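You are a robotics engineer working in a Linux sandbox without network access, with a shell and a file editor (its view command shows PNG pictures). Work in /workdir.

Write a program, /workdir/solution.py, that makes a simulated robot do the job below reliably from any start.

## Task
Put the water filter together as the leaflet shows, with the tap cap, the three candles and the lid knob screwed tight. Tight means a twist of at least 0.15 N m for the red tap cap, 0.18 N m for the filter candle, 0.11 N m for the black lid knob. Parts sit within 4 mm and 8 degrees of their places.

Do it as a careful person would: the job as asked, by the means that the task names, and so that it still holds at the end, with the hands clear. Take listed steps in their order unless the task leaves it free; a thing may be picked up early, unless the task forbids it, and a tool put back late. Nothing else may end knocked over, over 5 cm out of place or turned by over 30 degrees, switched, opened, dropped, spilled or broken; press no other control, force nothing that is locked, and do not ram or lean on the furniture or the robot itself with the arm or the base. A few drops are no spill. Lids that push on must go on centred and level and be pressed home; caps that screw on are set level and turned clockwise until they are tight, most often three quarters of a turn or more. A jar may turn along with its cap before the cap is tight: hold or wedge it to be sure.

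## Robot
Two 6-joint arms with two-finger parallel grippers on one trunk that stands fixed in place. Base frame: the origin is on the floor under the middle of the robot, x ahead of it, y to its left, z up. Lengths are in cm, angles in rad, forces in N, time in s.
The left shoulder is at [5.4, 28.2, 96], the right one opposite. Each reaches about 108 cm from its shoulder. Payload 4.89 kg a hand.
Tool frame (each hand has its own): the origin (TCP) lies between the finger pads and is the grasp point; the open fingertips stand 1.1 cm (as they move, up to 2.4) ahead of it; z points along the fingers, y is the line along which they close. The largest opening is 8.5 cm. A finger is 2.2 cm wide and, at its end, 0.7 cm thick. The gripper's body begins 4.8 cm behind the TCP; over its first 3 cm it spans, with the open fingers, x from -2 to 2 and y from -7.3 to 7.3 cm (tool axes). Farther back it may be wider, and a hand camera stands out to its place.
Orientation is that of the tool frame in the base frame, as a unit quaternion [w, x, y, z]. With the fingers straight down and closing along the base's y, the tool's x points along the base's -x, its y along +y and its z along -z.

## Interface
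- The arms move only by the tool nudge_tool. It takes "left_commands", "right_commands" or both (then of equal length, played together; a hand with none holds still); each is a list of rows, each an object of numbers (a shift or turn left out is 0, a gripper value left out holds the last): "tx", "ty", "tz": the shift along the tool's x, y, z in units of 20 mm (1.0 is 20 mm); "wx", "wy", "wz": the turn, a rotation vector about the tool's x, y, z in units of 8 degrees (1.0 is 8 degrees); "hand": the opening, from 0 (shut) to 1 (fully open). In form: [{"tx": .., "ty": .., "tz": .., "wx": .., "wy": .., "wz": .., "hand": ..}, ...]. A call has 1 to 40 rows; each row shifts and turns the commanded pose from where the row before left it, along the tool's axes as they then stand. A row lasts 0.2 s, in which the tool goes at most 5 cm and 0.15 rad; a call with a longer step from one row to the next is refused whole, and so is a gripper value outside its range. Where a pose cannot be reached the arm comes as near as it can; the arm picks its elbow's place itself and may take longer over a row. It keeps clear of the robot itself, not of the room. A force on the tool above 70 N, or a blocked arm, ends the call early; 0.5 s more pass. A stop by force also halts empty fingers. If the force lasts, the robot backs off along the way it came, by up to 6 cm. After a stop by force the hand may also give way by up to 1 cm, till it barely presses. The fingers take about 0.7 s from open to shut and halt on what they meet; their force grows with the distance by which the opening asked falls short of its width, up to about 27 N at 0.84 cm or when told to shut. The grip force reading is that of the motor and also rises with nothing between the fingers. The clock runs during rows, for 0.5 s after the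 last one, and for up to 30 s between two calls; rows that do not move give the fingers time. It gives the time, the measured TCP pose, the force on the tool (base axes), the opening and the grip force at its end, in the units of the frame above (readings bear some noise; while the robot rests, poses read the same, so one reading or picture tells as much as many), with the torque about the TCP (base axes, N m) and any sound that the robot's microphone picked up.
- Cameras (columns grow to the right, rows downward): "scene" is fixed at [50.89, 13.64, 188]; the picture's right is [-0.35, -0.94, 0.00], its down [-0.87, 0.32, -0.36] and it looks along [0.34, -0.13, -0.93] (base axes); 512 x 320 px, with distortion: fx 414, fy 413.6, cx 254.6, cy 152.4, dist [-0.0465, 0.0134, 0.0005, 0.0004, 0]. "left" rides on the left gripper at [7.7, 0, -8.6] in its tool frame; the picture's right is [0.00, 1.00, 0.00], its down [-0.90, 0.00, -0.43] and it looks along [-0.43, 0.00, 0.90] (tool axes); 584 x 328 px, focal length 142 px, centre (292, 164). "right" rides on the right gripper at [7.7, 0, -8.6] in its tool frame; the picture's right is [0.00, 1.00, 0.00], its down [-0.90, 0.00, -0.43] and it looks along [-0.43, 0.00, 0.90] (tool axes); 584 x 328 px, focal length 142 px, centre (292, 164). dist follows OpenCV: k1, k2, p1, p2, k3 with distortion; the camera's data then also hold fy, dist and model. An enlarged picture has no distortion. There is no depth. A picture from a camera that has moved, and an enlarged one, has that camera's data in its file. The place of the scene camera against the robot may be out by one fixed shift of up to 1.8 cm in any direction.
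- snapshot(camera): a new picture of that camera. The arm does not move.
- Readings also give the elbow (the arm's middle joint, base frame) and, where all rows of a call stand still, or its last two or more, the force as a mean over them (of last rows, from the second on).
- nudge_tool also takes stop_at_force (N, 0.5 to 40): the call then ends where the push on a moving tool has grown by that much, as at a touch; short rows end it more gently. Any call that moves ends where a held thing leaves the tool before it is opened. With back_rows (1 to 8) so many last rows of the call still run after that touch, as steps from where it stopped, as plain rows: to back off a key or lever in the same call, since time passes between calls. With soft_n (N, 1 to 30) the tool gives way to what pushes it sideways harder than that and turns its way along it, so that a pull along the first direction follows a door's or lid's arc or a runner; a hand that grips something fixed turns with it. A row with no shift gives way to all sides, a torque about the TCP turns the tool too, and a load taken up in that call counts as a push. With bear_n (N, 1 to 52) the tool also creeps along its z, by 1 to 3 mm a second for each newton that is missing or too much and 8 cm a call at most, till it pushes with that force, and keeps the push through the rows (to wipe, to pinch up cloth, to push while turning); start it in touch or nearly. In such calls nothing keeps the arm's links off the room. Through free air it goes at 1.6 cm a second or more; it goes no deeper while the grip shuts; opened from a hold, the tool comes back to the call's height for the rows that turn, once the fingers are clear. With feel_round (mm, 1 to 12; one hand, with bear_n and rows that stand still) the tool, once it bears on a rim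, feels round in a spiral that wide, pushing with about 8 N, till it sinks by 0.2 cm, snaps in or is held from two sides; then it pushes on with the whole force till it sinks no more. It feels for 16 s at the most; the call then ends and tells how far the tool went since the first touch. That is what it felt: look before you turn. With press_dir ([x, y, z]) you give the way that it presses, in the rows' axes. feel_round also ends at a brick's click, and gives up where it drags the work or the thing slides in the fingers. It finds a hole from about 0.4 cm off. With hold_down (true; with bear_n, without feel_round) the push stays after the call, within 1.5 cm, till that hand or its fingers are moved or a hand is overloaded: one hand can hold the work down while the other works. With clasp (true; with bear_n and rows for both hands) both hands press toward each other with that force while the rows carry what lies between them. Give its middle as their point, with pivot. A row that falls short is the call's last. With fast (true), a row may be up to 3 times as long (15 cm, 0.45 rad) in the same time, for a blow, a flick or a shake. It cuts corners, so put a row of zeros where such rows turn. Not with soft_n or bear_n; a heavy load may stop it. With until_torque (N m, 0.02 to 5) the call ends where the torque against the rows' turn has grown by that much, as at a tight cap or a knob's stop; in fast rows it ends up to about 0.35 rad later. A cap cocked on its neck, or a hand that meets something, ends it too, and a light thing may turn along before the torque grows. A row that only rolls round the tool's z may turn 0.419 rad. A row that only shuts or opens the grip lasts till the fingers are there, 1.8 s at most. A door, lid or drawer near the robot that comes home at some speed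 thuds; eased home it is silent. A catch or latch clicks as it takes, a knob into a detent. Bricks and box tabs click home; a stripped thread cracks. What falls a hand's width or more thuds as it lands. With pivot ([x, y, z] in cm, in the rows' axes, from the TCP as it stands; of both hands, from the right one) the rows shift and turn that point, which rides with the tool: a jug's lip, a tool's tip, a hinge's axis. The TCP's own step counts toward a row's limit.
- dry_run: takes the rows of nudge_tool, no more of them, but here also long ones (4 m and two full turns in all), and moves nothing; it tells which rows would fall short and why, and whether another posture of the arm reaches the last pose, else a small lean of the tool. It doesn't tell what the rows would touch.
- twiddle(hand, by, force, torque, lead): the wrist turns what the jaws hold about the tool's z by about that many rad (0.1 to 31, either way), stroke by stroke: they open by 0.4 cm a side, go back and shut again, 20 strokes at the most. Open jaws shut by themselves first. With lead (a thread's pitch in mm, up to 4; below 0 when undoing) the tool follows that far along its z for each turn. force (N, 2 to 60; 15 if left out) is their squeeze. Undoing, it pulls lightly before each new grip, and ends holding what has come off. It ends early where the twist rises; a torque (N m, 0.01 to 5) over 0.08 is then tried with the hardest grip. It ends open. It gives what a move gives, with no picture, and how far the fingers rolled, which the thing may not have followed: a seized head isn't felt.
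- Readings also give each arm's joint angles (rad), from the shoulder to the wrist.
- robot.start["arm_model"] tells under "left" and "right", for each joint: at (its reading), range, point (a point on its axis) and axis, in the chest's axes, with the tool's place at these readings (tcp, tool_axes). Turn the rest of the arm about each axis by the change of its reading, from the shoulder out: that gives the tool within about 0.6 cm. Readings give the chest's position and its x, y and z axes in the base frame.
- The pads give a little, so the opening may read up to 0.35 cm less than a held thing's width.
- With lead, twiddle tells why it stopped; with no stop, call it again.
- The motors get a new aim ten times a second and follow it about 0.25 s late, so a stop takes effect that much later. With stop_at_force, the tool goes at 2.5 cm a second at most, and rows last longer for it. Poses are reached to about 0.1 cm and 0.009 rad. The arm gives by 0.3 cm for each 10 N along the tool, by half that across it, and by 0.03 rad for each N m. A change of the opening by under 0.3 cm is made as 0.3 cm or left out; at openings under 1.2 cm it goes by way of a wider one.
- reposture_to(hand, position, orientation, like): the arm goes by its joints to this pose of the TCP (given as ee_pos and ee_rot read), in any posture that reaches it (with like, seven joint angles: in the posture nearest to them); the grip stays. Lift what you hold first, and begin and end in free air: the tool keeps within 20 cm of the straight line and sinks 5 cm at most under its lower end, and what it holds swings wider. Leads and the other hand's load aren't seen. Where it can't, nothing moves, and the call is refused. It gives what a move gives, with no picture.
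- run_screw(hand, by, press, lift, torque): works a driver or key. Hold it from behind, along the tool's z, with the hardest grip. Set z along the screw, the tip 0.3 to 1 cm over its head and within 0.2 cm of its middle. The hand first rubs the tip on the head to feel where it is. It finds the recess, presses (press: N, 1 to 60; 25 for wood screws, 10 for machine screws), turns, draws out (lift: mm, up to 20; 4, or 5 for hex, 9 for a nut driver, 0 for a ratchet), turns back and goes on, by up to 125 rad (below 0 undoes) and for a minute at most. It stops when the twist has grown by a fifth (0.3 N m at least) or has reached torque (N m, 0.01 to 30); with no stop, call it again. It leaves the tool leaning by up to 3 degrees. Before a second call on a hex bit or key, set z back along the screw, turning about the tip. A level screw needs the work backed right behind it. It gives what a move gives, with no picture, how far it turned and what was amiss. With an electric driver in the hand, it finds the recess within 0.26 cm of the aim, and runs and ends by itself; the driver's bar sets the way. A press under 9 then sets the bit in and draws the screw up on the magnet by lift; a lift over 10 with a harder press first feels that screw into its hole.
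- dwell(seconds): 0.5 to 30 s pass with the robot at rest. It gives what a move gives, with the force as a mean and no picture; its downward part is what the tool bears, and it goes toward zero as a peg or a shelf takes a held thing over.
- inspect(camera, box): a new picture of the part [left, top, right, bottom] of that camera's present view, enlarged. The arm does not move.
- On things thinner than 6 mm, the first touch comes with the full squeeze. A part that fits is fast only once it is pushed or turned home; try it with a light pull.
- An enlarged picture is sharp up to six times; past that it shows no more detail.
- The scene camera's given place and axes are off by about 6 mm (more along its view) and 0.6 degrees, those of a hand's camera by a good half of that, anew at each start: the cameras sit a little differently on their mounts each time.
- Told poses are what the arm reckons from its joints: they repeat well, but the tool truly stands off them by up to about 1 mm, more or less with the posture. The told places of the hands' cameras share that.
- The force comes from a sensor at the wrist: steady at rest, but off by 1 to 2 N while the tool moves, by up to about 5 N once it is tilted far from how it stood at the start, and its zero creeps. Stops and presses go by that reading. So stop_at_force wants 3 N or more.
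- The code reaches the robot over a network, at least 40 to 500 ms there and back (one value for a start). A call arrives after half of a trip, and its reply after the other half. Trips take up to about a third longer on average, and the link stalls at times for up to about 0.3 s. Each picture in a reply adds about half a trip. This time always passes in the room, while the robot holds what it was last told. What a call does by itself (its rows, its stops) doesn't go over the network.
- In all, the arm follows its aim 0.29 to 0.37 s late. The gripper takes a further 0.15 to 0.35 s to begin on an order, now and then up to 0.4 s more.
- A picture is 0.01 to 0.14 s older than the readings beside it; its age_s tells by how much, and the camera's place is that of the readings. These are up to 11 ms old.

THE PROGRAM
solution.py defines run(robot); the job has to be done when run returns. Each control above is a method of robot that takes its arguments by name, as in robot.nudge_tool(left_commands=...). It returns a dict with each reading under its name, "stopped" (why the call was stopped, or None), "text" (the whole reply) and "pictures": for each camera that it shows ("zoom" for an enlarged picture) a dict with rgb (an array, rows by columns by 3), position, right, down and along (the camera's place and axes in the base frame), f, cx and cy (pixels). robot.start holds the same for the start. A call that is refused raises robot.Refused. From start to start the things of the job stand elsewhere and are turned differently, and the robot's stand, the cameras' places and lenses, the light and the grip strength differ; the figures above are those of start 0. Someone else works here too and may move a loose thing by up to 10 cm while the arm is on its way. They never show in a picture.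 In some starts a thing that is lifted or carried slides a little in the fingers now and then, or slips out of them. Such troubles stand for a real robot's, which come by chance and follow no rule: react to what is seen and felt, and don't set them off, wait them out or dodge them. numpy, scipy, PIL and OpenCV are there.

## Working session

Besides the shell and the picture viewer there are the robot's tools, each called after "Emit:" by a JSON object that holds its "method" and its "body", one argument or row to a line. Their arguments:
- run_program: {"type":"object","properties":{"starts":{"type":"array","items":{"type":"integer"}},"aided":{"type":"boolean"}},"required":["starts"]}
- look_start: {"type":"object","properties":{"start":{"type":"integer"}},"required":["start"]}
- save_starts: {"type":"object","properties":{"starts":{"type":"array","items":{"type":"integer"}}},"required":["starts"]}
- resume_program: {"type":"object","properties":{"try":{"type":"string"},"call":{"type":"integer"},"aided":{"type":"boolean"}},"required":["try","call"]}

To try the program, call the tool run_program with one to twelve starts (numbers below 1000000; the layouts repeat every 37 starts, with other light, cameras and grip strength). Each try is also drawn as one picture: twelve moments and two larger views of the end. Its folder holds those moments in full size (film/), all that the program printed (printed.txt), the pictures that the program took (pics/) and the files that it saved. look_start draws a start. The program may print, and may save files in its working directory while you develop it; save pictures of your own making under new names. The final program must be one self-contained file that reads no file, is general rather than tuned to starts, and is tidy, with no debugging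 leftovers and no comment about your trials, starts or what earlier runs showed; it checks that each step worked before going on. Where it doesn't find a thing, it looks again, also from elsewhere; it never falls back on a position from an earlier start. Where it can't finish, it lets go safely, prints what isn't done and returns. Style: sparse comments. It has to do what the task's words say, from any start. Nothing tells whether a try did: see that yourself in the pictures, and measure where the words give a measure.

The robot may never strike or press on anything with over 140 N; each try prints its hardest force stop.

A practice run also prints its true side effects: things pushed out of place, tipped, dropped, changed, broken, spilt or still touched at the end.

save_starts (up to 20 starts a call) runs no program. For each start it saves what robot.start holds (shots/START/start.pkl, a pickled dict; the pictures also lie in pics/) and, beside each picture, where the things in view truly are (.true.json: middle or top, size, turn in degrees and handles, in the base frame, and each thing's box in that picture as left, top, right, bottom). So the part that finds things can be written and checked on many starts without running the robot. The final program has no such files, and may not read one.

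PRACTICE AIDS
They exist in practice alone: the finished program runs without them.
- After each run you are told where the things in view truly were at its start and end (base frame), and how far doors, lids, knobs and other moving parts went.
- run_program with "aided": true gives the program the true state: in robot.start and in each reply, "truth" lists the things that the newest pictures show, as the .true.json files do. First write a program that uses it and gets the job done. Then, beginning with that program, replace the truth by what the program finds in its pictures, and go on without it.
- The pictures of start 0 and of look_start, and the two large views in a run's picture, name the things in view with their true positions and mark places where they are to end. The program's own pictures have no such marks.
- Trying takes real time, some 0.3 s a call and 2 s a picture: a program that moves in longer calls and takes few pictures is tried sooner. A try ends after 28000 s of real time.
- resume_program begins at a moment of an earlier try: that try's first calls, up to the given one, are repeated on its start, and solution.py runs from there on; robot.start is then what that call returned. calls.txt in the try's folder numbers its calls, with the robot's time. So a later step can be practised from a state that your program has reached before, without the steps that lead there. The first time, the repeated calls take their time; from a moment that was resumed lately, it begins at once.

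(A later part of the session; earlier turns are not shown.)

```bash
cd /workdir && cat build.sh && cat dev/axis.py && cat dev/full.py && cat dev/hooks.py && wc -l src/*.py && ls runs | tail -5
```

```text
#!/bin/bash
cd /workdir
if [ -z "$1" ]; then
  cat src/*.py | python3 -c "
import sys,re
s=sys.stdin.read()
s=s.replace('    def note(self, *args):\n        pass\n\n','')
s=re.sub(r'(?m)^ *self\.note\(.*\n','',s)
sys.stdout.write(s.rstrip()+'\n')" > solution.py
else cat src/*.py dev/hooks.py "$@" > solution.py; fi
python3 -m py_compile solution.py

def true_offsets(job):
    t={x['name']:x for x in job.robot.truth}
    k=t['steel lower tank']; a=np.array(k['centre'])+2.5*heading((k['turn']+90)*DEG) if 'turn' in k else None
    return str(k) if a is None else ' '.join('%s %s'%(n.split()[-1],(a-t[n]['centre'])[:2]) for n in ('candle plate','blue sieve','steel lid') if n in t)
_na=Job.note_axis
def _n(self):
    _na(self)
    try: print('AXIS est',(self.fixed('tank')[0].pos-self.fixed('lid')[0].pos)[:2],'true',true_offsets(self))
    except Exception as e: print('AXIS',repr(e))
Job.note_axis=_n
_run=run
def run(robot):
    t=time.time(); _run(Spy(robot)); print('real %.0f cpu %.0f'%(time.time()-t,time.process_time()))
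import pickle, os, time
np.set_printoptions(precision=2, suppress=True, linewidth=200)
LOG=open('log.txt','w')
_print=print
def print(*a):
    _print(*a); _print('>>',*a,file=LOG,flush=True)
class Spy:
    def __init__(s, robot): s._r=robot; s.n=0; s.start=robot.start; s.Refused=robot.Refused; s.truth=robot.start.get('truth'); s.t=0
    def __getattr__(s, name):
        f=getattr(s._r,name)
        def g(**kw):
            r=f(**kw); s.n+=1; s.t=r.get('clock',s.t)
            if r.get('truth'): s.truth=r['truth']
            extra=[l for l in r['text'].split('\n') if not l.startswith(('left','right','chest','clock','taken','truth')) and 'times;' not in l and 'as much as was asked' not in l and 'the amount asked' not in l]
            if extra: print('   [%d %s]'%(s.n,name),' | '.join(extra)[:330])
            return r
        return g
def _note(self,what,*a):
    n=self.robot.n
    if what=='step': LOG.write('== step %d %s call %d t %.0f\n'%(self.done,a[0],n,self.robot.t)); return
    if a and isinstance(a[0],View):
        v,b,others=a[:3]; im=(255*(v.rgb[...,::-1]/255.)**.8).astype('u1').copy()
        for p in Outline(v,b,others).pixels: cv2.circle(im,(int(p[0]*16),int(p[1]*16)),12,(255,0,255),-1,cv2.LINE_AA,4)
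        cv2.imwrite('v%03d_%s_%s.jpg'%(n,what,b.kind.replace(' ','')),im)
        pickle.dump((dict(rgb=v.rgb,f=v.f,cx=v.centre[0]+.5,cy=v.centre[1]+.5),v.tool,v.opening,((v.eye-v.tool[0])@v.tool[1],v.tool[1].T@v.axes),v.table_colour,[(o.kind,o.pos,o.rot) for o in [b]+list(others)]),open('v%03d%s.pkl'%(n,'b' if what=='examine2' else ''),'wb'))
        a=(b.kind,b.pos,'lean %.1f'%(b.lean/DEG))+a[3:]
    def f(x): return '%.2f'%x if isinstance(x,float) else '('+' '.join(map(f,x))+')' if isinstance(x,tuple) else str(x)
    LOG.write(' '.join([str(n),what,*map(f,a)])+'\n'); LOG.flush()
Job.note=_note
def show(job,arm,tag=''):
    b=arm.held().pos if arm.load else arm.pose[0]
    print(job.robot.n,tag,b-[0,0,TABLE],'F',arm.told('contact_force'),'T',arm.told('ft_torque'),'op',arm.opening)
def _rest(self, seconds=1):
    self.reply = self.robot.dwell(seconds=seconds); return self.told('mean force')
Arm.rest=_rest
   57 src/a_head.py
  164 src/b_shapes.py
  312 src/c_vision.py
  230 src/d_arm.py
  837 src/e_job.py
 1600 total
043_start17
043_start3
043_start6
043_start7
043_start8
```

```bash
cd /workdir && sed -n 1,520p src/e_job.py
```

```text
# ---------------------------------------------------------------- the job

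class Grip:
    """How a part is held: the width, the radius at which that lies, and how low the fingertips come."""

    def __init__(self, width, tips, gap=1.8, radius=0., floor=None, shut=0., tilt_cost=3):
        self.width, self.tips, self.gap, self.radius, self.floor, self.shut = width, tips, gap, radius, floor, shut
        self.tilt_cost = tilt_cost

    def pose(self, body, yaw, tilt, side=0):
        rot, lean = tool_axes(yaw, tilt), swing(UP, body.rot[:, 2])
        back = .5 * min(1, tilt / (25 * DEG))
        floor = body.ground + .08 - body.pos[2] if self.floor is None else self.floor
        height = max(self.tips, floor + (1.1 - back) * np.sin(tilt))
        point = height * UP + side * self.radius * rot[:, 1] - rot @ [back, 0, finger_tip(self.width)]
        return body.pos + lean @ point, lean @ rot


class LowGrip(Grip):
    """A hold on a fallen part, across it or by its ends. The fingertips stay off the table, also after a quarter turn."""

    def __init__(self, body, by_ends=False, along=0.):
        usual = GRIPS[body.kind]
        super().__init__(body.shape.height if by_ends else usual.width, 0, 1.2, shut=0 if by_ends else usual.shut)
        self.by_ends, self.along = by_ends, along

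    def pose(self, body, yaw, tilt, side=0):
        if not body.head_down:
            yaw += wrap(bearing(body.rot[:, 2]) + self.by_ends * np.pi / 2 - yaw, np.pi)
        length = 2 * body.shape.radius if body.head_down or self.by_ends else body.shape.height
        rot = tool_axes(yaw, tilt)
        ahead = min(max(length / 2 - .15 - 1.1 * np.cos(tilt), 0), .9 * np.sin(tilt))
        down = min(.9 * np.cos(tilt), body.middle[2] - body.bottom - .1 - 1.1 * abs(np.sin(tilt)))
        point = body.middle + self.along * body.rot[:, 2] + ahead * heading(yaw) - down * UP
        return point - rot[:, 2] * finger_tip(self.width), rot


class Seat:
    """Where a part goes: how high over the foot of its base.

    Above that place it first meets the base at entry. The hand brings it down to short, or at least to caught,
    from where it finds its own way. If there is a torque it is screwed in until that rises, and then on in steps of snug.
    """

    def __init__(self, side, base, height, entry, short=0., caught=.25, torque=0., snug=0., press=4.):
        self.side, self.base, self.height, self.entry, self.short, self.caught = side, base, height, entry, short, caught
        self.torque, self.snug, self.press = torque, snug, press

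    def place(self, base, above=0.):
        return base.pos + (self.height + above) * UP


GRIPS = {
    'pin': Grip(1.2, 2.1),
    'cap': Grip(3.1, 1.0),
    'cartridge': Grip(4.5, 4.4),
    'plate': Grip(.5, 1.5, gap=1.2, radius=6.84, floor=1.45),
    'washer': Grip(3.0, -.05, gap=1.4, shut=2.4, tilt_cost=9),
    'candle': Grip(3.6, 4.2),
    'ring': Grip(.73, .4, radius=7.53, floor=.3),
    'upper tank': Grip(.3, 7.3, radius=7.35),
    'sieve': Grip(1.6, .5, floor=.48),
    'lid': Grip(2.6, 1.7, floor=1.7),
    'knob': Grip(3.2, .5, floor=.3),
}
SEATS = {
    'pin': Seat('right', 'tap', .5, 2.4, short=.6, caught=2),
    'cap': Seat('right', 'tap', 1.38, 2.5, short=.78, caught=1.4, torque=.15, snug=22 * DEG),
    'cartridge': Seat('right', 'tank', 3.4, 1.1, short=.7, caught=.95),
    'plate': Seat('left', 'tank', 11.7, .8),
    'washer': Seat('left', 'stud', 0, 2, short=1.2, caught=1.92),
    'candle': Seat('right', 'stud', .5, 1.5, short=.8, caught=1.2, torque=.18, snug=8 * DEG),
    'ring': Seat('left', 'plate', 1.3, 1.8, short=1.45, caught=1.7),
    'upper tank': Seat('right', 'plate', 2.18, .92),
    'sieve': Seat('right', 'upper tank', 8.6, 1.4),
    'lid': Seat('left', 'sieve', 1.08, .7),
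    'knob': Seat('right', 'lid', 2.8, 1.4, short=.5, caught=1, torque=.11, snug=14 * DEG, press=12),
}
STEPS = [kind for kind in SEATS for _ in range(3 if SEATS[kind].base == 'stud' else 1)]
LEAST_QUALITY = {'tank': .42, 'plate': .7, 'sieve': .5, 'ring': .5, 'upper tank': .3, 'lid': .45, 'cartridge': .5, 'cap': .4,
                 'pin': .3, 'candle': .38, 'knob': .42, 'washer': .42}
CARRIERS = {'stud': 'plate', 'tap': 'tank'}
FLOORS = {'tank': 3.4, 'plate': 1.3, 'sieve': .33, 'lid': 1.3}
RACK_HEIGHT = 1.3
TAP_RADIUS, TAP_FOOT = 11.92, 4.1
STUD_RADIUS, PLATE_DRAG = 4.0, 5 * DEG
TIP, YAWS = 35 * DEG, np.arange(-160, 161, 20) * DEG
STROKE, THREAD = 90 * DEG, 4 * 360 * DEG
SOFTNESS = .055
SURE = .38
ATTEMPTS = 5


class Job:
    def __init__(self, robot):
        self.robot = robot
        self.left, self.right = Arm(robot, 'left'), Arm(robot, 'right')
        self.active = None
        self.loose, self.built = [], []
        self.rack = 0.
        self.grip = self.origin = self.let_go = None
        self.done = self.failures = 0

    # ---- the room

    def bodies(self, *without):
        return [b for b in self.built + self.loose if b not in without]

    def part(self, kind):
        parts = [b for b in self.loose if b.kind == kind]
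        if not parts:
            raise Trouble(f'cannot find the {kind}')
        return parts[0]

    def fixed(self, *kinds):
        return [b for b in self.built if b.kind in kinds]

    def forget(self, body):
        self.loose = [b for b in self.loose if b is not body]

    def ground(self, places):
        """How high the surface lies on which something would come to rest."""
        heights = np.full(places.shape[:-1], TABLE)
        for body in self.bodies():
            if body.kind in FLOORS:
                over = span(places - body.pos) < body.shape.radius - .5
                heights = np.maximum(heights, over * (body.pos[2] + FLOORS[body.kind]))
        return heights

    @staticmethod
    def crowding(points, bodies):
        """A cost that grows as the points, or the room straight above them, come near the bodies."""
        cost = 0.
        for body in bodies:
            near = (span(points - body.middle) < body.spread + 1.5) & (points[:, 2] < body.top + 1.5)
            if near.any():
                room = body.distance(points[near]).min()
                cost += 3 * max(0, 1.2 - room) + 30 * max(0, .3 - room)
        return cost

    def strain(self, arm, points, pose, body, rise=4):
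        """A cost for a hand at a body: near other parts, the table or the leaflet, or at the end of its reach."""
        spare = min(arm.spare_reach(pose), arm.spare_reach(raised(pose, rise)))
        if spare < .7 or abs(yaw_of(pose[1]) - arm.facing(pose[0])) > 160 * DEG:
            return np.inf
        points = arm.placed(points, pose)
        beyond = (points[:, 0] - .3 * (points[:, 2] - TABLE)).max() - max(100, body.middle[0] + body.spread + 2)
        low = points[(points - pose[0]) @ pose[1][:, 2] < -4, 2].min() - TABLE
        return self.crowding(points, self.bodies(body)) + .3 * max(0, 3 - spare) + max(0, beyond) + 3 * max(0, 2.5 - low)

    def lift(self, arm, points, pose, margin):
        """How far the hand has to rise from a pose for its points to stand clear over everything."""
        points = arm.placed(points, pose)
        floor = np.full(len(points), TABLE)
        for body in self.bodies():
            over = span(points - body.middle) < body.spread + margin
            floor[over] = np.maximum(floor[over], body.top)
        return max(0, (floor + margin - points[:, 2]).max())

    def travel(self, arm, goal, opening=None, margin=1.5):
        """Takes the hand and its load to a pose, by the lowest way that passes over everything."""
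        self.use(arm)
        start = arm.pose
        points = np.vstack([hand_points(arm.opening), hand_points(opening or arm.opening)])[::2]
        if arm.load:
            rims = [heading(a) * r + z * UP for a in np.arange(24) * np.pi / 12 for z in (0, arm.load.shape.height)
                    for r in (arm.load.shape.radius, arm.load.shape.radius / 2)]
            points = np.vstack([points, arm.load.world(np.array(rims))])
        count = int(span(goal[0] - start[0]) / 1.5 + turn_between(start, goal) / .12) + 3
        poses = blend(start, goal, np.linspace(0, 1, count))
        lifts = np.array([self.lift(arm, points, pose, margin) for pose in poses])
        for i in range(count):
            for j in range(i + 2, count):
                lifts[i:j + 1] = np.maximum(lifts[i:j + 1], np.linspace(lifts[i], lifts[j], j + 1 - i))
        path = [raised(pose, lift) for pose, lift in zip(poses, lifts)]
        step = 2.2 if arm.load else 3.5
        stopped = lifts[0] > .5 and arm.move(path[0], step=step)
        stopped = stopped or arm.move(*path[1:], opening=opening, step=step, trust=.25)
        if stopped:
            raise Trouble(stopped)
        if lifts[-1] > .05 and arm.creep(goal, 6):
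            raise Trouble('the hand met something on its way down')

    def use(self, arm):
        """Gives one arm the room: the other draws back."""
        other, self.active = self.active, arm
        if other is not None and other is not arm:
            self.park(other)
            self.active = arm

    def park(self, arm):
        self.active = arm
        self.travel(arm, (np.array([52, .85 * arm.shoulder[1], TABLE + 34]), tool_axes(0, 0)))

    # ---- finding

    def missing(self):
        have = [b.kind for b in self.bodies()]
        return [kind for kind in LEAST_QUALITY if have.count(kind) < max(STEPS.count(kind), 1)]

    def survey(self, first):
        """Looks down from one high stand after another while a part is missing. Yields (arm, views, area)."""
        stands = [(72, -24, 0), (74, 24, 0), (82, -40, .5), (84, 38, -.3), (78, -8, -.5), (78, 8, .5)]
        if first is self.left:
            stands[:2] = stands[1::-1]
        for x, y, yaw in stands:
            if not self.missing():
                return
            arm = self.left if y > 0 else self.right
            self.travel(arm, (np.array([x, y, TABLE + 38]), tool_axes(yaw, 12 * DEG)), opening=0.)
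            if arm.table_colour is None:
                view = arm.picture([142, 0, 442, 168])
                spots = np.array([(x + dx, y + dy * np.sign(y), TABLE) for dx in range(-8, 20) for dy in range(-25, 15)])
                arm.table_colour = np.median(view.sample(view.tones, view.project(spots[view.sees(spots)])[None])[0], 0)
            yield arm, [arm.picture([142, 0, 442, 168]), arm.picture([188, 75, 396, 192])], (x - 22, 112, y - 38, y + 34)

    def find_all(self):
        """Finds the parts as they have been laid out."""
        sightings = []
        for arm, views, area in self.survey(self.right):
            doubt = 1 if sightings else 1.3
            for kind, view in product(self.missing(), views):
                height = TABLE + RACK_HEIGHT * (kind == 'washer')
                sightings += [(value, body, view, arm) for value, body in search(view, kind, lambda _: height, area, 6)]
            for value, body, view, arm in sorted(sightings, key=lambda s: (-s[1].shape.radius, -s[0])):
                others = self.bodies()
                if (body.kind in self.missing() and value > doubt * LEAST_QUALITY[body.kind] and quality(view, body, others)[1] > .4
                        and all(span(body.pos - b.pos) > body.shape.radius + b.shape.radius - 1 for b in others)):
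                    self.note('found', body.kind, body.pos, value)
                    self.loose.append(body)
                    arm.found[body] = view

    def find_again(self, first):
        """Finds parts that have been moved or dropped, however they have come to lie."""
        ruled_out = []
        for arm, views, area in self.survey(first):
            self.forget_gone(views[0], self.loose)
            for kind in self.missing():
                sightings = [s for view in views for s in search(view, kind, self.ground, area, 8, SHAPES[kind].postures)]
                self.note('sightings', kind, [(round(v, 2), b.middle, round(b.lean / DEG)) for v, b in sorted(sightings, key=lambda s: -s[0])])
                for value, body in sorted(sightings, key=lambda s: -s[0]):
                    if kind in self.missing() and value > .7 * LEAST_QUALITY[kind] and self.apart(body, self.bodies() + ruled_out):
                        if not self.examine(arm, body):
                            ruled_out.append(body)

    @staticmethod
    def apart(body, others):
        return all(np.linalg.norm(body.middle - b.middle) > 2.2 for b in others if b.shape.small == body.shape.small)

    def forget_gone(self, view, bodies):
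        """Forgets those bodies that the picture does not show where they stood, and returns them."""
        gone = []
        for body in bodies:
            _, value, share = refine(view, body, .6, self.bodies(body))
            self.note('around', body.kind, value, share)
            if share > .7 and value < .25:
                gone.append(body)
                self.forget(body)
        return gone

    def examine(self, arm, body):
        """Looks from two sides at how a part lies. Returns whether it is there.

        Of its kind it will be taken first if it lies on another part, else last.
        """
        kind, others, views = body.kind, self.bodies(), []
        self.loose.append(body)
        for swivel in (-.9, .9):
            self.visit(arm, body, 15 + body.spread, swivel, 30 * DEG, views)
            views.append(arm.look(body, margin=3))
        self.forget(body)
        place = np.r_[body.middle[:2], self.ground(body.middle)]
        guesses = [resting(kind, place, rot) for rot in body.shape.postures]
        if kind == 'washer':
            guesses.append(Body(kind, np.r_[place[:2], TABLE + RACK_HEIGHT]))
        value, body = identify(views, guesses, others)
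        if f'{kind} bore' in SHAPES:
            reverse = locate(views, resting(kind, place, body.rot * [-1, 1, -1]), others)[1]
            self.note('bore', bore_shows(views, body, others), bore_shows(views, reverse, others))
            body = max(body, reverse, key=lambda guess: bore_shows(views, guess, others))
        self.note('examine', views[0], body, others, value, body.middle)
        self.note('examine2', views[1], body, others)
        if value < LEAST_QUALITY[kind] or not self.apart(body, others):
            return False
        body.ground = self.ground(body.middle)
        self.loose.insert(0 if body.ground > TABLE else len(self.loose), body)
        return True

    def viewpoint(self, arm, body, distance, swivel=0., tilt=10 * DEG, unlike=()):
        """A pose from which the camera has the body in the free part of its picture, and not as in some earlier views."""
        points = hand_points(FULL_OPENING)
        screens = [b for b in self.bodies(body) if not b.shape.glass] if body in self.loose else []
        swivels = [share * swivel for share in (1, .8, .6, .3, 0)] + [-1.3, 1.3, -1.8, 1.8, 0]
        for yaw, lean in product(swivels, [tilt, *np.arange(0, 46, 5) * DEG]):
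            rot = tool_axes(arm.facing(body.pos) + yaw, lean)
            pose = body.middle - distance * rot @ [-np.sin(.2), 0, np.cos(.2)] - rot @ CAMERA[0], rot
            pose = raised(pose, max(body.top + 6 - pose[0][2], self.lift(arm, points, pose, 3)))
            eye = pose[0] + rot @ CAMERA[0]
            if (arm.spare_reach(pose) > 1.5 and all(unit(eye - body.middle) @ unit(v.eye - body.middle) < .85 for v in unlike)
                    and not any(b.shape.hides(b.local(body.middle[None]), b.local(eye))[0] for b in screens)):
                break
        return pose

    def visit(self, arm, body, *where):
        self.travel(arm, self.viewpoint(arm, body, *where), opening=FULL_OPENING)

    def calibrate(self, arm, kind):
        """Finds how the camera really sits, from views of one part with the hand turned and tilted."""
        self.find_all()
        body, views = self.part(kind), []
        for distance, swivel, tilt in ((24, -1.1, 10), (21, 0, 35), (24, 1.1, 10), (21, 0, 0)):
            self.visit(arm, body, distance, swivel, tilt * DEG)
            views.append(arm.look(body, margin=2))
        guess = body.copy()
        mount = calibrate(views, guess, self.bodies(body), CAMERA)
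        values = [quality(view, guess, self.bodies(body), .3)[0] for view in views]
        self.note('calibrate', kind, mount[0] - CAMERA[0], guess.pos, np.array(values))
        if min(values) < .6 - .04 * self.failures:
            self.forget(body)
            raise Trouble(f'the views of the {kind} do not agree')
        arm.mount, arm.shift = mount, (TABLE - guess.pos[2]) * UP
        arm.offset, body.pos = arm.offset + arm.shift, guess.pos + arm.shift
        for other in self.loose:
            if other in arm.found and other is not body:
                arm.found[other].set_mount(mount)
                fit([arm.found[other]], slide(arm.found[other], other, 1.2))
                self.note('again', other.kind, other.pos)

    def measure(self, arm, body, radius=1., slack=FLAT, least_share=.2, held=False):
        """Fits the body to a new picture. Returns whether it is there, or None if too little of it is in sight."""
        view = arm.look(body, margin=radius + .6)
        others = self.bodies(body) + ([arm.held(view.tool)] if arm.load and not held else [])
        guess, value, share = refine(view, body, radius, others, slack=slack)
        self.note('measure', view, guess, others, value, share, guess.pos - body.pos)
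        if share < least_share:
            return None
        if value > SURE * (.8 if body.shape.glass else 1):
            body.pos, body.rot = guess.pos, guess.rot
            return True
        return False

    def track(self, arm, base, radius, **options):
        """Measures a part of the filter; what is built on it and under it follows."""
        before = base.pos
        seen = self.measure(arm, base, radius, **options)
        after, base.pos = base.pos, before
        if base.kind == 'stud':
            self.turn_plate(base, after)
            base.pos = after
        else:
            self.shift_filter(after - before)
        return seen

    def turn_plate(self, stud, place):
        """Notes that the plate has turned, so that this stud lies toward a place."""
        centre = self.fixed('plate')[0].pos
        spin = turn((bearing(place - centre) - bearing(stud.pos - centre)) * UP)
        for body in self.fixed('stud', 'washer', 'candle'):
            body.pos = centre + spin @ (body.pos - centre)

    def shift_filter(self, shift):
        for body in self.built:
            body.pos = body.pos + shift

    @staticmethod
    def align(view, carrier, bodies, reach):
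        """Swings the bodies round their carrier to where they agree best with the picture."""
        def swung(angle):
            return [Body(b.kind, carrier.pos + turn(angle * UP) @ (b.pos - carrier.pos)) for b in bodies]

        def agreement(group):
            return sum(np.prod(quality(view, b, [carrier] + [o for o in group if o is not b])) for b in group)

        for body, best in zip(bodies, max(map(swung, np.arange(-reach, reach, 1.5 * DEG)), key=agreement)):
            body.pos = best.pos
        return bodies

    def find_studs(self, arm, plate):
        studs = [Body('stud', plate.pos + STUD_RADIUS * heading(k * 120 * DEG) + FLOORS['plate'] * UP) for k in range(3)]
        return self.align(arm.look(plate), plate, studs, 60 * DEG)

    def plate_turn(self, spoke):
        """How far the plate has to turn for one stud to point away from the tap once a candle has dragged it."""
        return wrap(bearing(self.fixed('tank')[0].pos - self.fixed('tap')[0].pos) + PLATE_DRAG - bearing(spoke), 120 * DEG)

    def find_filter(self, arm):
        """Looks for the filter from high up: where it stands, and how its tap and its studs are turned."""
        top = max(self.fixed('tank', 'plate', 'upper tank', 'sieve', 'lid'), key=lambda b: b.top)
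        self.visit(arm, top, 32, .5 * (-1) ** self.failures * min(self.failures, 1))
        x, y, z = top.pos
        found = search(arm.look(top, margin=11), top.kind, lambda _: z, (x - 12, x + 12, y - 12, y + 12))
        self.note('filter', top.kind, top.pos, [(round(v, 2), b.pos) for v, b in found])
        if not found or found[0][0] < .6 * LEAST_QUALITY[top.kind]:
            raise Trouble('cannot find the filter')
        shift = found[0][1].pos - top.pos
        self.shift_filter(shift)
        if span(shift) > 2:
            self.visit(arm, top, 32)
        if top.kind in CARRIERS.values():
            self.track(arm, top, .8)
            view = arm.look(self.fixed('tank')[0], top, margin=6)
            self.align(view, self.fixed('tank')[0], self.fixed('tap', 'pin', 'cap'), 80 * DEG)
            self.align(view, top, self.fixed('stud', 'washer', 'candle'), 60 * DEG)

    def look_at(self, arm, base):
        """Takes a close look at the part of the filter on which the next one goes."""
        whole = self.fixed('plate')[0] if base.kind == 'stud' else base
        for swivel in (0, .7, -.7):
            self.visit(arm, whole, {'tap': 17, 'tank': 27, 'upper tank': 25}.get(whole.kind, 21), swivel)
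            if self.track(arm, whole, 1.2) and (base is whole or self.track(arm, base, .8) is not False):
                return
            self.find_filter(arm)
        raise Trouble(f'cannot make out the {base.kind}')

    def note(self, *args):
        pass

    # ---- taking

    def plan(self, arm, body, base, yaw_change=None):
        """The hand's turn and tilt for taking the body and for setting it on its base: (yaw, yaw there, tilt, side)."""
        grip, seat = GRIPS[body.kind], SEATS[body.kind]
        goal = Body(body.kind, seat.place(base, 0 if seat.torque else seat.short + .4))
        rise = {'cartridge': 11, 'ring': 8.5, 'upper tank': 8.5}.get(body.kind, seat.entry + 3)
        opened, shut = hand_points(grip.width + grip.gap), hand_points(grip.width + .9)
        turns, strokes = np.arange(-120, 121, 10) * DEG, round(STROKE / (10 * DEG)) if seat.torque else 0
        liking = .7 * (-1) ** self.failures * (self.failures > 1)

        def cost(part, yaw, tilt, side, points, rise):
            pose, liked = grip.pose(part, yaw, tilt, side), arm.facing(part.pos) + liking
            # a part that leans is propped under its high side, so the fingers close along the level
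            return self.strain(arm, points, pose, part, rise) + .3 * (yaw - liked) ** 2 + 40 * abs(pose[1][2, 1])

        best = (np.inf,)
        on_rack = body.kind == 'washer' and abs(body.pos[2] - body.ground - RACK_HEIGHT) < .5
        yaws, there = [self.rack] if on_rack else arm.facing(body.pos) + turns, arm.facing(goal.pos) + turns
        for tilt in np.arange(0, 51, 5) * DEG:
            if grip.tilt_cost * tilt > best[0]:
                break
            for side in (-1, 1) if grip.radius else (0,):
                takes = [cost(body, yaw, tilt, side, opened, 4) + grip.tilt_cost * tilt for yaw in yaws]
                if yaw_change is not None:
                    for take, yaw in zip(takes, yaws):
                        best = min(best, (take + cost(goal, yaw + yaw_change, tilt, side, shut, rise), yaw, yaw + yaw_change, tilt, side))
                    continue
                puts = np.array([cost(goal, yaw, tilt, side, shut, 0) for yaw in there])
                over = np.array([arm.spare_reach(raised(grip.pose(goal, yaw, tilt, side), rise)) < .7 for yaw in there])
                puts = [puts[k - strokes:k + 1].mean() + puts[k - strokes:k + 1].max() if k >= strokes and not over[k] else np.inf
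                        for k in range(len(puts))]
                best = min(best, (min(takes) + min(puts) / 2, yaws[np.argmin(takes)], there[np.argmin(puts)], tilt, side))
        if not np.isfinite(best[0]):
            self.forget(body)
            raise Trouble(f'cannot reach the {body.kind}')
        self.note('plan', body.kind, best[0], np.round(np.array(best[1:4]) / DEG), best[4])
        return best[1:]

    def take(self, arm, body, grip, yaw, tilt, side=0):
        """Closes the fingers on the body."""
        around = [b for b in self.loose if span(b.middle - body.middle) < 14 + b.spread + body.spread and b is not body]
        tips = body.bottom + grip.tips
        rise = body.top + 2.5 - tips
        high = max([rise] + [b.top + 1.5 - tips for b in around])
        self.travel(arm, raised(grip.pose(body, yaw, tilt, side), high), opening=grip.width + grip.gap)
        gone = around and self.failures < 2 and self.forget_gone(arm.look(body, margin=12), around)
        if gone:
            raise Trouble(f'the {gone[0].kind} is not where it was')
        self.forget(body)
        if self.measure(arm, body, 1.) is False:
            raise Trouble(f'the {body.kind} is not where it was')
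        pose = grip.pose(body, yaw, tilt, side)
        if high > rise + .5 and arm.creep(raised(pose, rise), 5):
            raise Trouble('the hand met something on its way down')
        arm.move(raised(pose, rise - 1), trust=.5)
        if arm.creep(pose) or self.measure(arm, body, .4) is False:
            raise Trouble(f'the fingers do not stand round the {body.kind}')
        width = arm.grip(grip.shut)
        self.note('width', width, arm.told('finger_force'))
        if not -.45 < width - grip.width < .25:
            raise Trouble(f'the fingers did not close on the {body.kind}')
        arm.hold(body)
        arm.load.pos[1] = -side * grip.radius
        self.grip, self.origin = grip, (body.copy(), pose[1])

    def set_down(self, arm, goal, near):
        """Lowers the held part until it rests on something, where and as the goal stands."""
        pose = arm.pose_for(goal.pos, near, goal.rot[:, 2])
        self.travel(arm, raised(pose, 3))
        if not arm.creep(raised(pose, 1), trust=1):
            arm.creep(raised(pose, -1.5), 3, step=.15)

    def plan_tipping(self, arm, body, any_way=True):
        """How best to take a fallen part: (cost, grip, yaw, tilt, whether that hold lets it be tipped toward standing)."""
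        foot, ways = bearing(-body.rot[:, 2]), []
        holds = [(LowGrip(body), YAWS if body.head_down else (foot, foot + np.pi))]
        if any_way and not body.head_down:
            holds += [(LowGrip(body, along=share * body.shape.height), (foot, foot + np.pi)) for share in (-.3, -.15, .15, .3)]
            holds.append((LowGrip(body, by_ends=True), (foot - np.pi / 2, foot + np.pi / 2)))
        for grip, yaws in holds:
            points = hand_points(grip.width + grip.gap)
            for yaw, tilt in product(wrap(np.array(yaws)), TIP * np.array([1, .5, 0, -.5, -1])):
                tips = grip is holds[0][0] and tilt == TIP and (body.head_down or body.shape.reversible or np.cos(yaw - foot) > 0)
                cost = self.strain(arm, points, grip.pose(body, yaw, tilt), body) + .2 * yaw ** 2
                ways.append((cost + (0 if tips else 5 + abs(tilt) + abs(grip.along) + grip.by_ends), grip, yaw, tilt, tips))
        return min(ways, key=lambda way: way[0])

    def plan_laying(self, arm, tilt):
        """A free place for the held part, with the hand at a tilt: (the part as it would lie there, the hand's axes)."""
        points, best = hand_points(arm.opening + 2), (np.inf,)
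        for x, y, yaw in product(range(66, 88, 3), range(0, 43, 3), YAWS):
            near = tool_axes(yaw, tilt)
            axis = near @ arm.load.rot[:, 2]
            level = swing(axis, np.sign(axis[2]) * UP if abs(axis[2]) > .7 else heading(bearing(axis)))
            goal = resting(arm.load.kind, np.array([x, y * np.sign(arm.shoulder[1]), TABLE]), level @ near @ arm.load.rot)
            room = min(span(goal.middle - b.middle) - b.spread for b in self.bodies())
            cost = max(0, 8 - room) + .03 * span(goal.middle - arm.pose[0])
            if cost < best[0]:
                cost += self.strain(arm, points, arm.pose_for(goal.pos, near, goal.rot[:, 2]), goal)
            if cost < best[0] and span(goal.rot[:, 2]) > .7:
                cost += self.plan_tipping(arm, goal, any_way=False)[0]
            if cost < best[0]:
```

```bash
cd /workdir && sed -n 520,840p src/e_job.py
```

```text
            if cost < best[0]:
                best = cost, goal, near
        self.note('lay', best[1].middle, best[1].lean / DEG, yaw_of(best[2]) / DEG, best[0])
        return best[1:]

    def tip_up(self, arm, body):
        """Tips a fallen part a quarter turn toward standing or, with no room for that, only moves it to a free place."""
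        cost, grip, yaw, tilt, tips = self.plan_tipping(arm, body)
        self.note('tip', body.kind, body.middle, body.lean / DEG, yaw / DEG, tilt / DEG, tips, cost, grip.by_ends, grip.along)
        if not np.isfinite(cost):
            self.forget(body)
            raise Trouble(f'cannot reach the {body.kind}')
        self.take(arm, body, grip, yaw, tilt)
        arm.move(raised(arm.commanded, 1.5), step=.6)
        goal, near = self.plan_laying(arm, tilt - np.pi / 2 * tips)
        self.set_down(arm, goal, near)
        self.release(arm, grip.gap)
        if not self.examine(arm, goal):
            raise Trouble(f'the {body.kind} has rolled away')

    def release(self, arm, gap):
        arm.grip(self.grip.width + gap)
        self.let_go, arm.load = arm.held().pos, None
        arm.move(raised(arm.commanded, 4), step=1.5, trust=1)

    def standing(self, arm, kind):
        """The next part of a kind, stood up again if it has fallen over."""
        self.find_again(arm)
        for _ in range(4):
            if not self.part(kind).fallen:
                return self.part(kind)
            self.tip_up(arm, self.part(kind))
        raise Trouble(f'the {kind} does not stand')

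    def holds(self, arm):
        return max(self.grip.width - .5, self.grip.shut + .12) < arm.opening < self.grip.width + .5

    def check_load(self, arm):
        """Measures how the part sits in the fingers."""
        kind = arm.load.kind
        if not self.holds(arm):
            raise Trouble(f'the {kind} has slipped out of the fingers')
        view = arm.look(arm.held(), margin=1.2)
        before, axes = arm.held(view.tool), view.tool[1]
        others = self.bodies()
        big = before.shape.radius > 5
        squash = axes @ np.diag([1, arm.opening / 3.2 if kind == 'washer' else 1, 1]) @ axes.T
        body, value, share = refine(view, Body(kind, before.pos, squash @ before.rot), .8, others, axes.T[[0, 2]],
                                    slack=(.4, .3 if big else .03, .4, .1 if big else .01, .1, 1e-4), axes=axes,
                                    reach=.6 if big else .2)
        self.note('load', view, body, others, value, share, (body.pos - before.pos) @ axes)
        if share < .2:
            return
        if value < SURE * (.8 if body.shape.glass else 1):
            raise Trouble(f'the {kind} has slid in the fingers')
        body.rot = swing(before.rot[:, 2], unit(body.rot[:, 2])) @ before.rot
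        sight = unit(before.middle - view.eye)
        if not big and np.linalg.norm(np.cross(body.pos - before.pos, sight)) < .12:
            body.pos -= sight * ((body.pos - before.pos) @ sight)
        arm.hold(body, view.tool)

    # ---- placing

    def lower(self, arm, base, near):
        """Brings the held part over its base and lets it down into its seat."""
        kind, seat = arm.load.kind, SEATS[arm.load.kind]

        def pose(height, aside=0.):
            return arm.pose_for(seat.place(base, height) + aside * heading(yaw_of(near)), near)

        hover = seat.entry + (3 if kind == 'candle' else 2)
        around = [b.top - seat.place(base)[2] + 1.5 for b in self.fixed('candle') if arm.load.shape.radius > 5]
        self.travel(arm, pose(max([hover] + around)))
        for aside in (0, .12, -.12, 0):
            self.check_load(arm)
            if arm.creep(pose(hover), 5):
                continue
            if all(self.track(arm, b, .5, least_share=.35) is False for b in [base] + self.fixed(CARRIERS.get(base.kind))):
                raise Trouble(f'the {base.kind} is not where it was')
            if not (arm.creep(pose(seat.entry + 1, aside), trust=1) or arm.creep(pose(seat.entry + .3, aside), trust=1)):
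                self.note('over', arm.held().pos - seat.place(base))
                for force in (3,) if kind == 'washer' else (4, 6):
                    arm.creep(pose(seat.short - .5, aside), force, step=.15)
                    height = (arm.held().pos - seat.place(base))[2]
                    self.note('down', force, arm.held().pos - seat.place(base))
                    if height < seat.short + .25:
                        break
                if height < seat.caught:
                    return
            arm.move(raised(arm.commanded, hover), step=1)
        raise Trouble(f'the {kind} does not go into its seat')

    def steer(self, base, foot):
        """Where to hold a part that stands at foot, so that the plate keeps its turn and the lid comes over the tank."""
        if base.kind == 'stud':
            self.turn_plate(base, foot)
            centre = self.fixed('plate')[0].pos
            return centre + turn(np.clip(self.plate_turn(foot - centre), -.05, .05) * UP) @ (foot - centre)
        if base.kind == 'lid':
            self.note('steer', self.fixed('tank')[0].pos - foot)
            return foot + np.clip(self.fixed('tank')[0].pos - foot, -.15, .15) * [1, 1, 0]
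        return foot

    def screw(self, arm, base):
        """Turns the held part clockwise, stroke by stroke, until it is tight."""
        kind, seat = arm.load.kind, SEATS[arm.load.kind]
        rot, foot, width = arm.commanded[1], arm.held(arm.commanded).pos, arm.opening
        left = THREAD * np.clip((foot - seat.place(base))[2] / seat.short + .1, 0, 1)
        self.origin, slow = None, False

        def pose(angle, depth=0.):
            return raised(turned((foot - rot @ arm.load.pos, rot), foot, -angle), -depth)

        def sunk(angle):
            return seat.short * np.clip(angle, 0, max(left, 0)) / THREAD

        for count in range(int(2 * THREAD / STROKE)):
            overdue = left < -3 * STROKE
            give = SOFTNESS * seat.press * (1.5 if slow or overdue or count == 0 else 1)
            step = 2 if slow else 8.15 if left > 1.2 * STROKE else 5
            angles = np.arange(0, STROKE + 1e-6, step * DEG)[:37]
            idle = arm.twist(foot) if slow else 0
            stopped = arm.follow([arm.commanded, pose(0, give / 2)] + [pose(a, sunk(a) + give) for a in angles], 0.,
                                 until_torque=seat.torque * (1.2 if overdue else 1.5))
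            angle = yaw_of(rot) - yaw_of(arm.pose[1])
            self.note('stroke', count, angle / DEG, arm.told('contact_force'), bool(stopped), arm.told('ft_torque')[2], self.robot.t)
            if stopped and 'torque' not in stopped:
                raise Trouble(stopped)
            if arm.opening < width - .4:
                raise Trouble(f'the fingers have lost the {kind}')
            for _ in range(3 if stopped and slow and angle < 25 * DEG else 0):
                arm.follow([pose(a, sunk(angle) + give) for a in angle + np.arange(0, seat.snug + 1e-6, 2 * DEG)])
                angle, twist = angle + seat.snug, arm.twist(foot) - idle
                self.note('twist', kind, twist, idle)
                if twist > 1.25 * seat.torque:
                    return
            foot = foot - sunk(angle) * UP
            left, slow = left - angle, bool(stopped)
            back = np.linspace(angle, 0, int(max(angle, 0) / (8.3 * DEG)) + 2)
            arm.follow([arm.commanded] + [pose(a) for a in back[1:]], width + .9)
            if count == 0 or count % 3 == 1:
                body = Body(kind, arm.held().pos)
                if self.measure(arm, body, .4, (.5, .5, .5) + FLAT[3:], held=True):
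                    foot = self.steer(base, foot + body.pos - arm.held().pos)
                    arm.follow([pose(0)])
        raise Trouble(f'the {kind} does not get tight')

    def press(self, arm, point, force):
        """Presses straight down on a point with the shut fingers."""
        rot = arm.commanded[1]
        pose = point - rot[:, 2] * finger_tip(0), rot
        self.travel(arm, raised(pose, 2), opening=0.)
        if arm.creep(raised(pose, -1)):
            arm.bear(force, 3)
        arm.move(raised(pose, 4), step=1.5, trust=1)

    # ---- checking

    @staticmethod
    def play(body):
        """How a part that has been let go may shift and lean."""
        lean = .1 if body.shape.radius > 2 else 1e-4
        return .2, .2, 1, lean, lean, 1e-4

    def sits(self, body, base):
        miss = body.pos - SEATS[body.kind].place(base)
        self.note('seated', body.kind, miss, body.lean / DEG)
        return abs(miss[2]) < .25 and span(miss) < 1.5 and body.lean < 4 * DEG

    def seen_seated(self, arm, body, base):
        return self.measure(arm, body, .6, self.play(body)) and self.sits(body, base)

    def on_seat(self, arm, kind, base):
        """The part, if it has been left on or in its seat."""
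        seat, others = SEATS[kind], self.bodies()
        if self.let_go is None or span(self.let_go - base.pos) > 8:
            return None
        guesses = [Body(kind, seat.place(base, height)) for height in np.arange(0, seat.entry + .3, .4)]
        self.visit(arm, guesses[0], 22, 0, 25 * DEG)
        view = arm.look(guesses[0], guesses[-1], margin=2)
        guesses = [refine(view, guess, 1, others, slack=self.play(guess))[0] for guess in guesses]
        body = max(guesses, key=lambda guess: quality(view, guess, others)[0])
        self.note('onseat', view, body, others, *quality(view, body, others), body.pos - seat.place(base))
        return body if quality(view, body, others)[0] > .8 * LEAST_QUALITY[kind] else None

    # ---- the steps

    def base_for(self, kind):
        bases = self.fixed(SEATS[kind].base)
        free = [b for b in bases if all(span(b.pos - other.pos) > 2 for other in self.fixed(kind))]
        return max(free, key=lambda b: span(b.pos - getattr(self, SEATS[kind].side).shoulder))

    def put_in(self, arm, body, base, on_thread=False):
        """Takes the body to its seat, screws it in if need be, and lets go. Returns the body as it should then stand."""
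        seat, yaw_change = SEATS[body.kind], None
        if body.kind == 'plate':
            self.visit(arm, body, 20)
            self.measure(arm, body)
            yaw_change = self.plate_turn(self.find_studs(arm, body)[0].pos - body.pos)
        yaw, there, tilt, side = self.plan(arm, body, base, yaw_change)
        self.take(arm, body, GRIPS[body.kind], there if on_thread else yaw, tilt, side)
        if not on_thread:
            arm.move(raised(arm.commanded, 1.5), step=.6)
            self.check_load(arm)
            self.lower(arm, base, tool_axes(there, tilt))
        if seat.torque:
            self.screw(arm, base)
        self.release(arm, .9)
        return Body(body.kind, np.r_[self.let_go[:2], seat.place(base)[2]])

    def fit_part(self, kind, base):
        seat = SEATS[kind]
        arm = getattr(self, seat.side)
        body = self.on_seat(arm, kind, base)
        if body is None:
            self.let_go = None
            body = self.standing(arm, kind)
            self.look_at(arm, base)
            body = self.put_in(arm, body, base)
        elif seat.torque or not (kind == 'cartridge' or self.sits(body, base)):
            body = self.put_in(arm, body, base, on_thread=bool(seat.torque))
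        for force in (20, 35, 50) if kind == 'cartridge' else (0,):
            if force:
                self.press(arm, body.pos + (body.shape.height + .3) * UP, force)
            if self.seen_seated(arm, body, base):
                if kind == 'candle':
                    self.turn_plate(base, body.pos)
                self.built.append(Body(kind, seat.place(base)))
                self.let_go = None
                return
        raise Trouble(f'the {kind} does not sit in its place')

    def note_studs(self):
        plate = self.fixed('plate')[0]
        self.look_at(self.left, plate)
        self.built += self.find_studs(self.left, plate)

    def note_axis(self):
        """Measures from two sides where the lower tank stands under the lid, as the play of the parts adds up."""
        tank, upper, lid = self.fixed('tank', 'upper tank', 'lid')
        views = []
        for swivel in (-.8, .8):
            self.visit(self.right, upper, 34, swivel, 30 * DEG)
            views.append(self.right.look(tank, lid))
        low, high = (fit(views, b.copy(), self.bodies(b), (3, 3, .3) + FLAT[3:], reach=.7) for b in (tank, lid))
        self.note('axis', views[0], low, self.bodies(tank), low.pos - high.pos, *[quality(v, b, self.bodies(o), .3) for v in views for b, o in ((low, tank), (high, lid))])
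        self.note('examine2', views[1], high, self.bodies(lid))
        if span(low.pos - high.pos) < .7:
            tank.pos[:2] = (lid.pos + low.pos - high.pos)[:2]

    def take_stock(self):
        self.find_all()
        self.loose.sort(key=lambda b: b.pos[0])
        washers = [b.pos for b in self.loose if b.kind == 'washer']
        if len(washers) < 2:
            raise Trouble('cannot find the washers')
        self.rack = bearing(washers[-1] - washers[0])
        tank = self.part('tank')
        self.forget(tank)
        self.built = [tank, Body('tap', tank.pos + [-TAP_RADIUS, 0, TAP_FOOT])]

    def recover(self, arm):
        """Puts back what the hand still holds, and draws it clear."""
        if arm.load:
            self.let_go = arm.held().pos
            if self.origin and self.holds(arm):
                try:
                    self.set_down(arm, *self.origin)
                except Trouble as trouble:
                    print(f'While putting the {arm.load.kind} back: {trouble}.')
                self.let_go = arm.held().pos
        if arm.told('finger_force') > 3:
            arm.grip(min(arm.opening + 1.2, FULL_OPENING))
        arm.load = None
        arm.move(raised(arm.commanded, 5), step=1.5, trust=1)

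    def persist(self, step, *arguments):
        """Does a step; where it goes wrong, tidies up and tries again."""
        for self.failures in range(ATTEMPTS):
            try:
                return step(*arguments)
            except Trouble as trouble:
                print(f'Setback: {trouble}.')
                self.recover(self.active)
                if self.failures == ATTEMPTS - 1:
                    raise

    def prepare(self):
        self.persist(self.park, self.left)
        self.persist(self.find_all)
        self.persist(self.calibrate, self.left, 'plate')
        self.persist(self.calibrate, self.right, 'sieve')
        self.persist(self.take_stock)
        self.persist(self.find_filter, self.right)

    def assemble(self):
        for kind in STEPS[self.done:]:
            self.note('step', kind)
            self.persist(self.fit_part, kind, self.base_for(kind))
            self.done += 1
            if kind == 'plate':
                self.persist(self.note_studs)
            elif kind == 'lid':
                self.persist(self.note_axis)


def run(robot):
    job = Job(robot)
    try:
        job.prepare()
        job.assemble()
        print('The filter is put together.')
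    except Trouble as trouble:
        print(f'Stopped: {trouble}. Not done: {", ".join(STEPS[job.done:])}.')
    try:
        job.persist(job.park, job.active)
    except Trouble as trouble:
        print(f'The hand could not draw back: {trouble}.')
```

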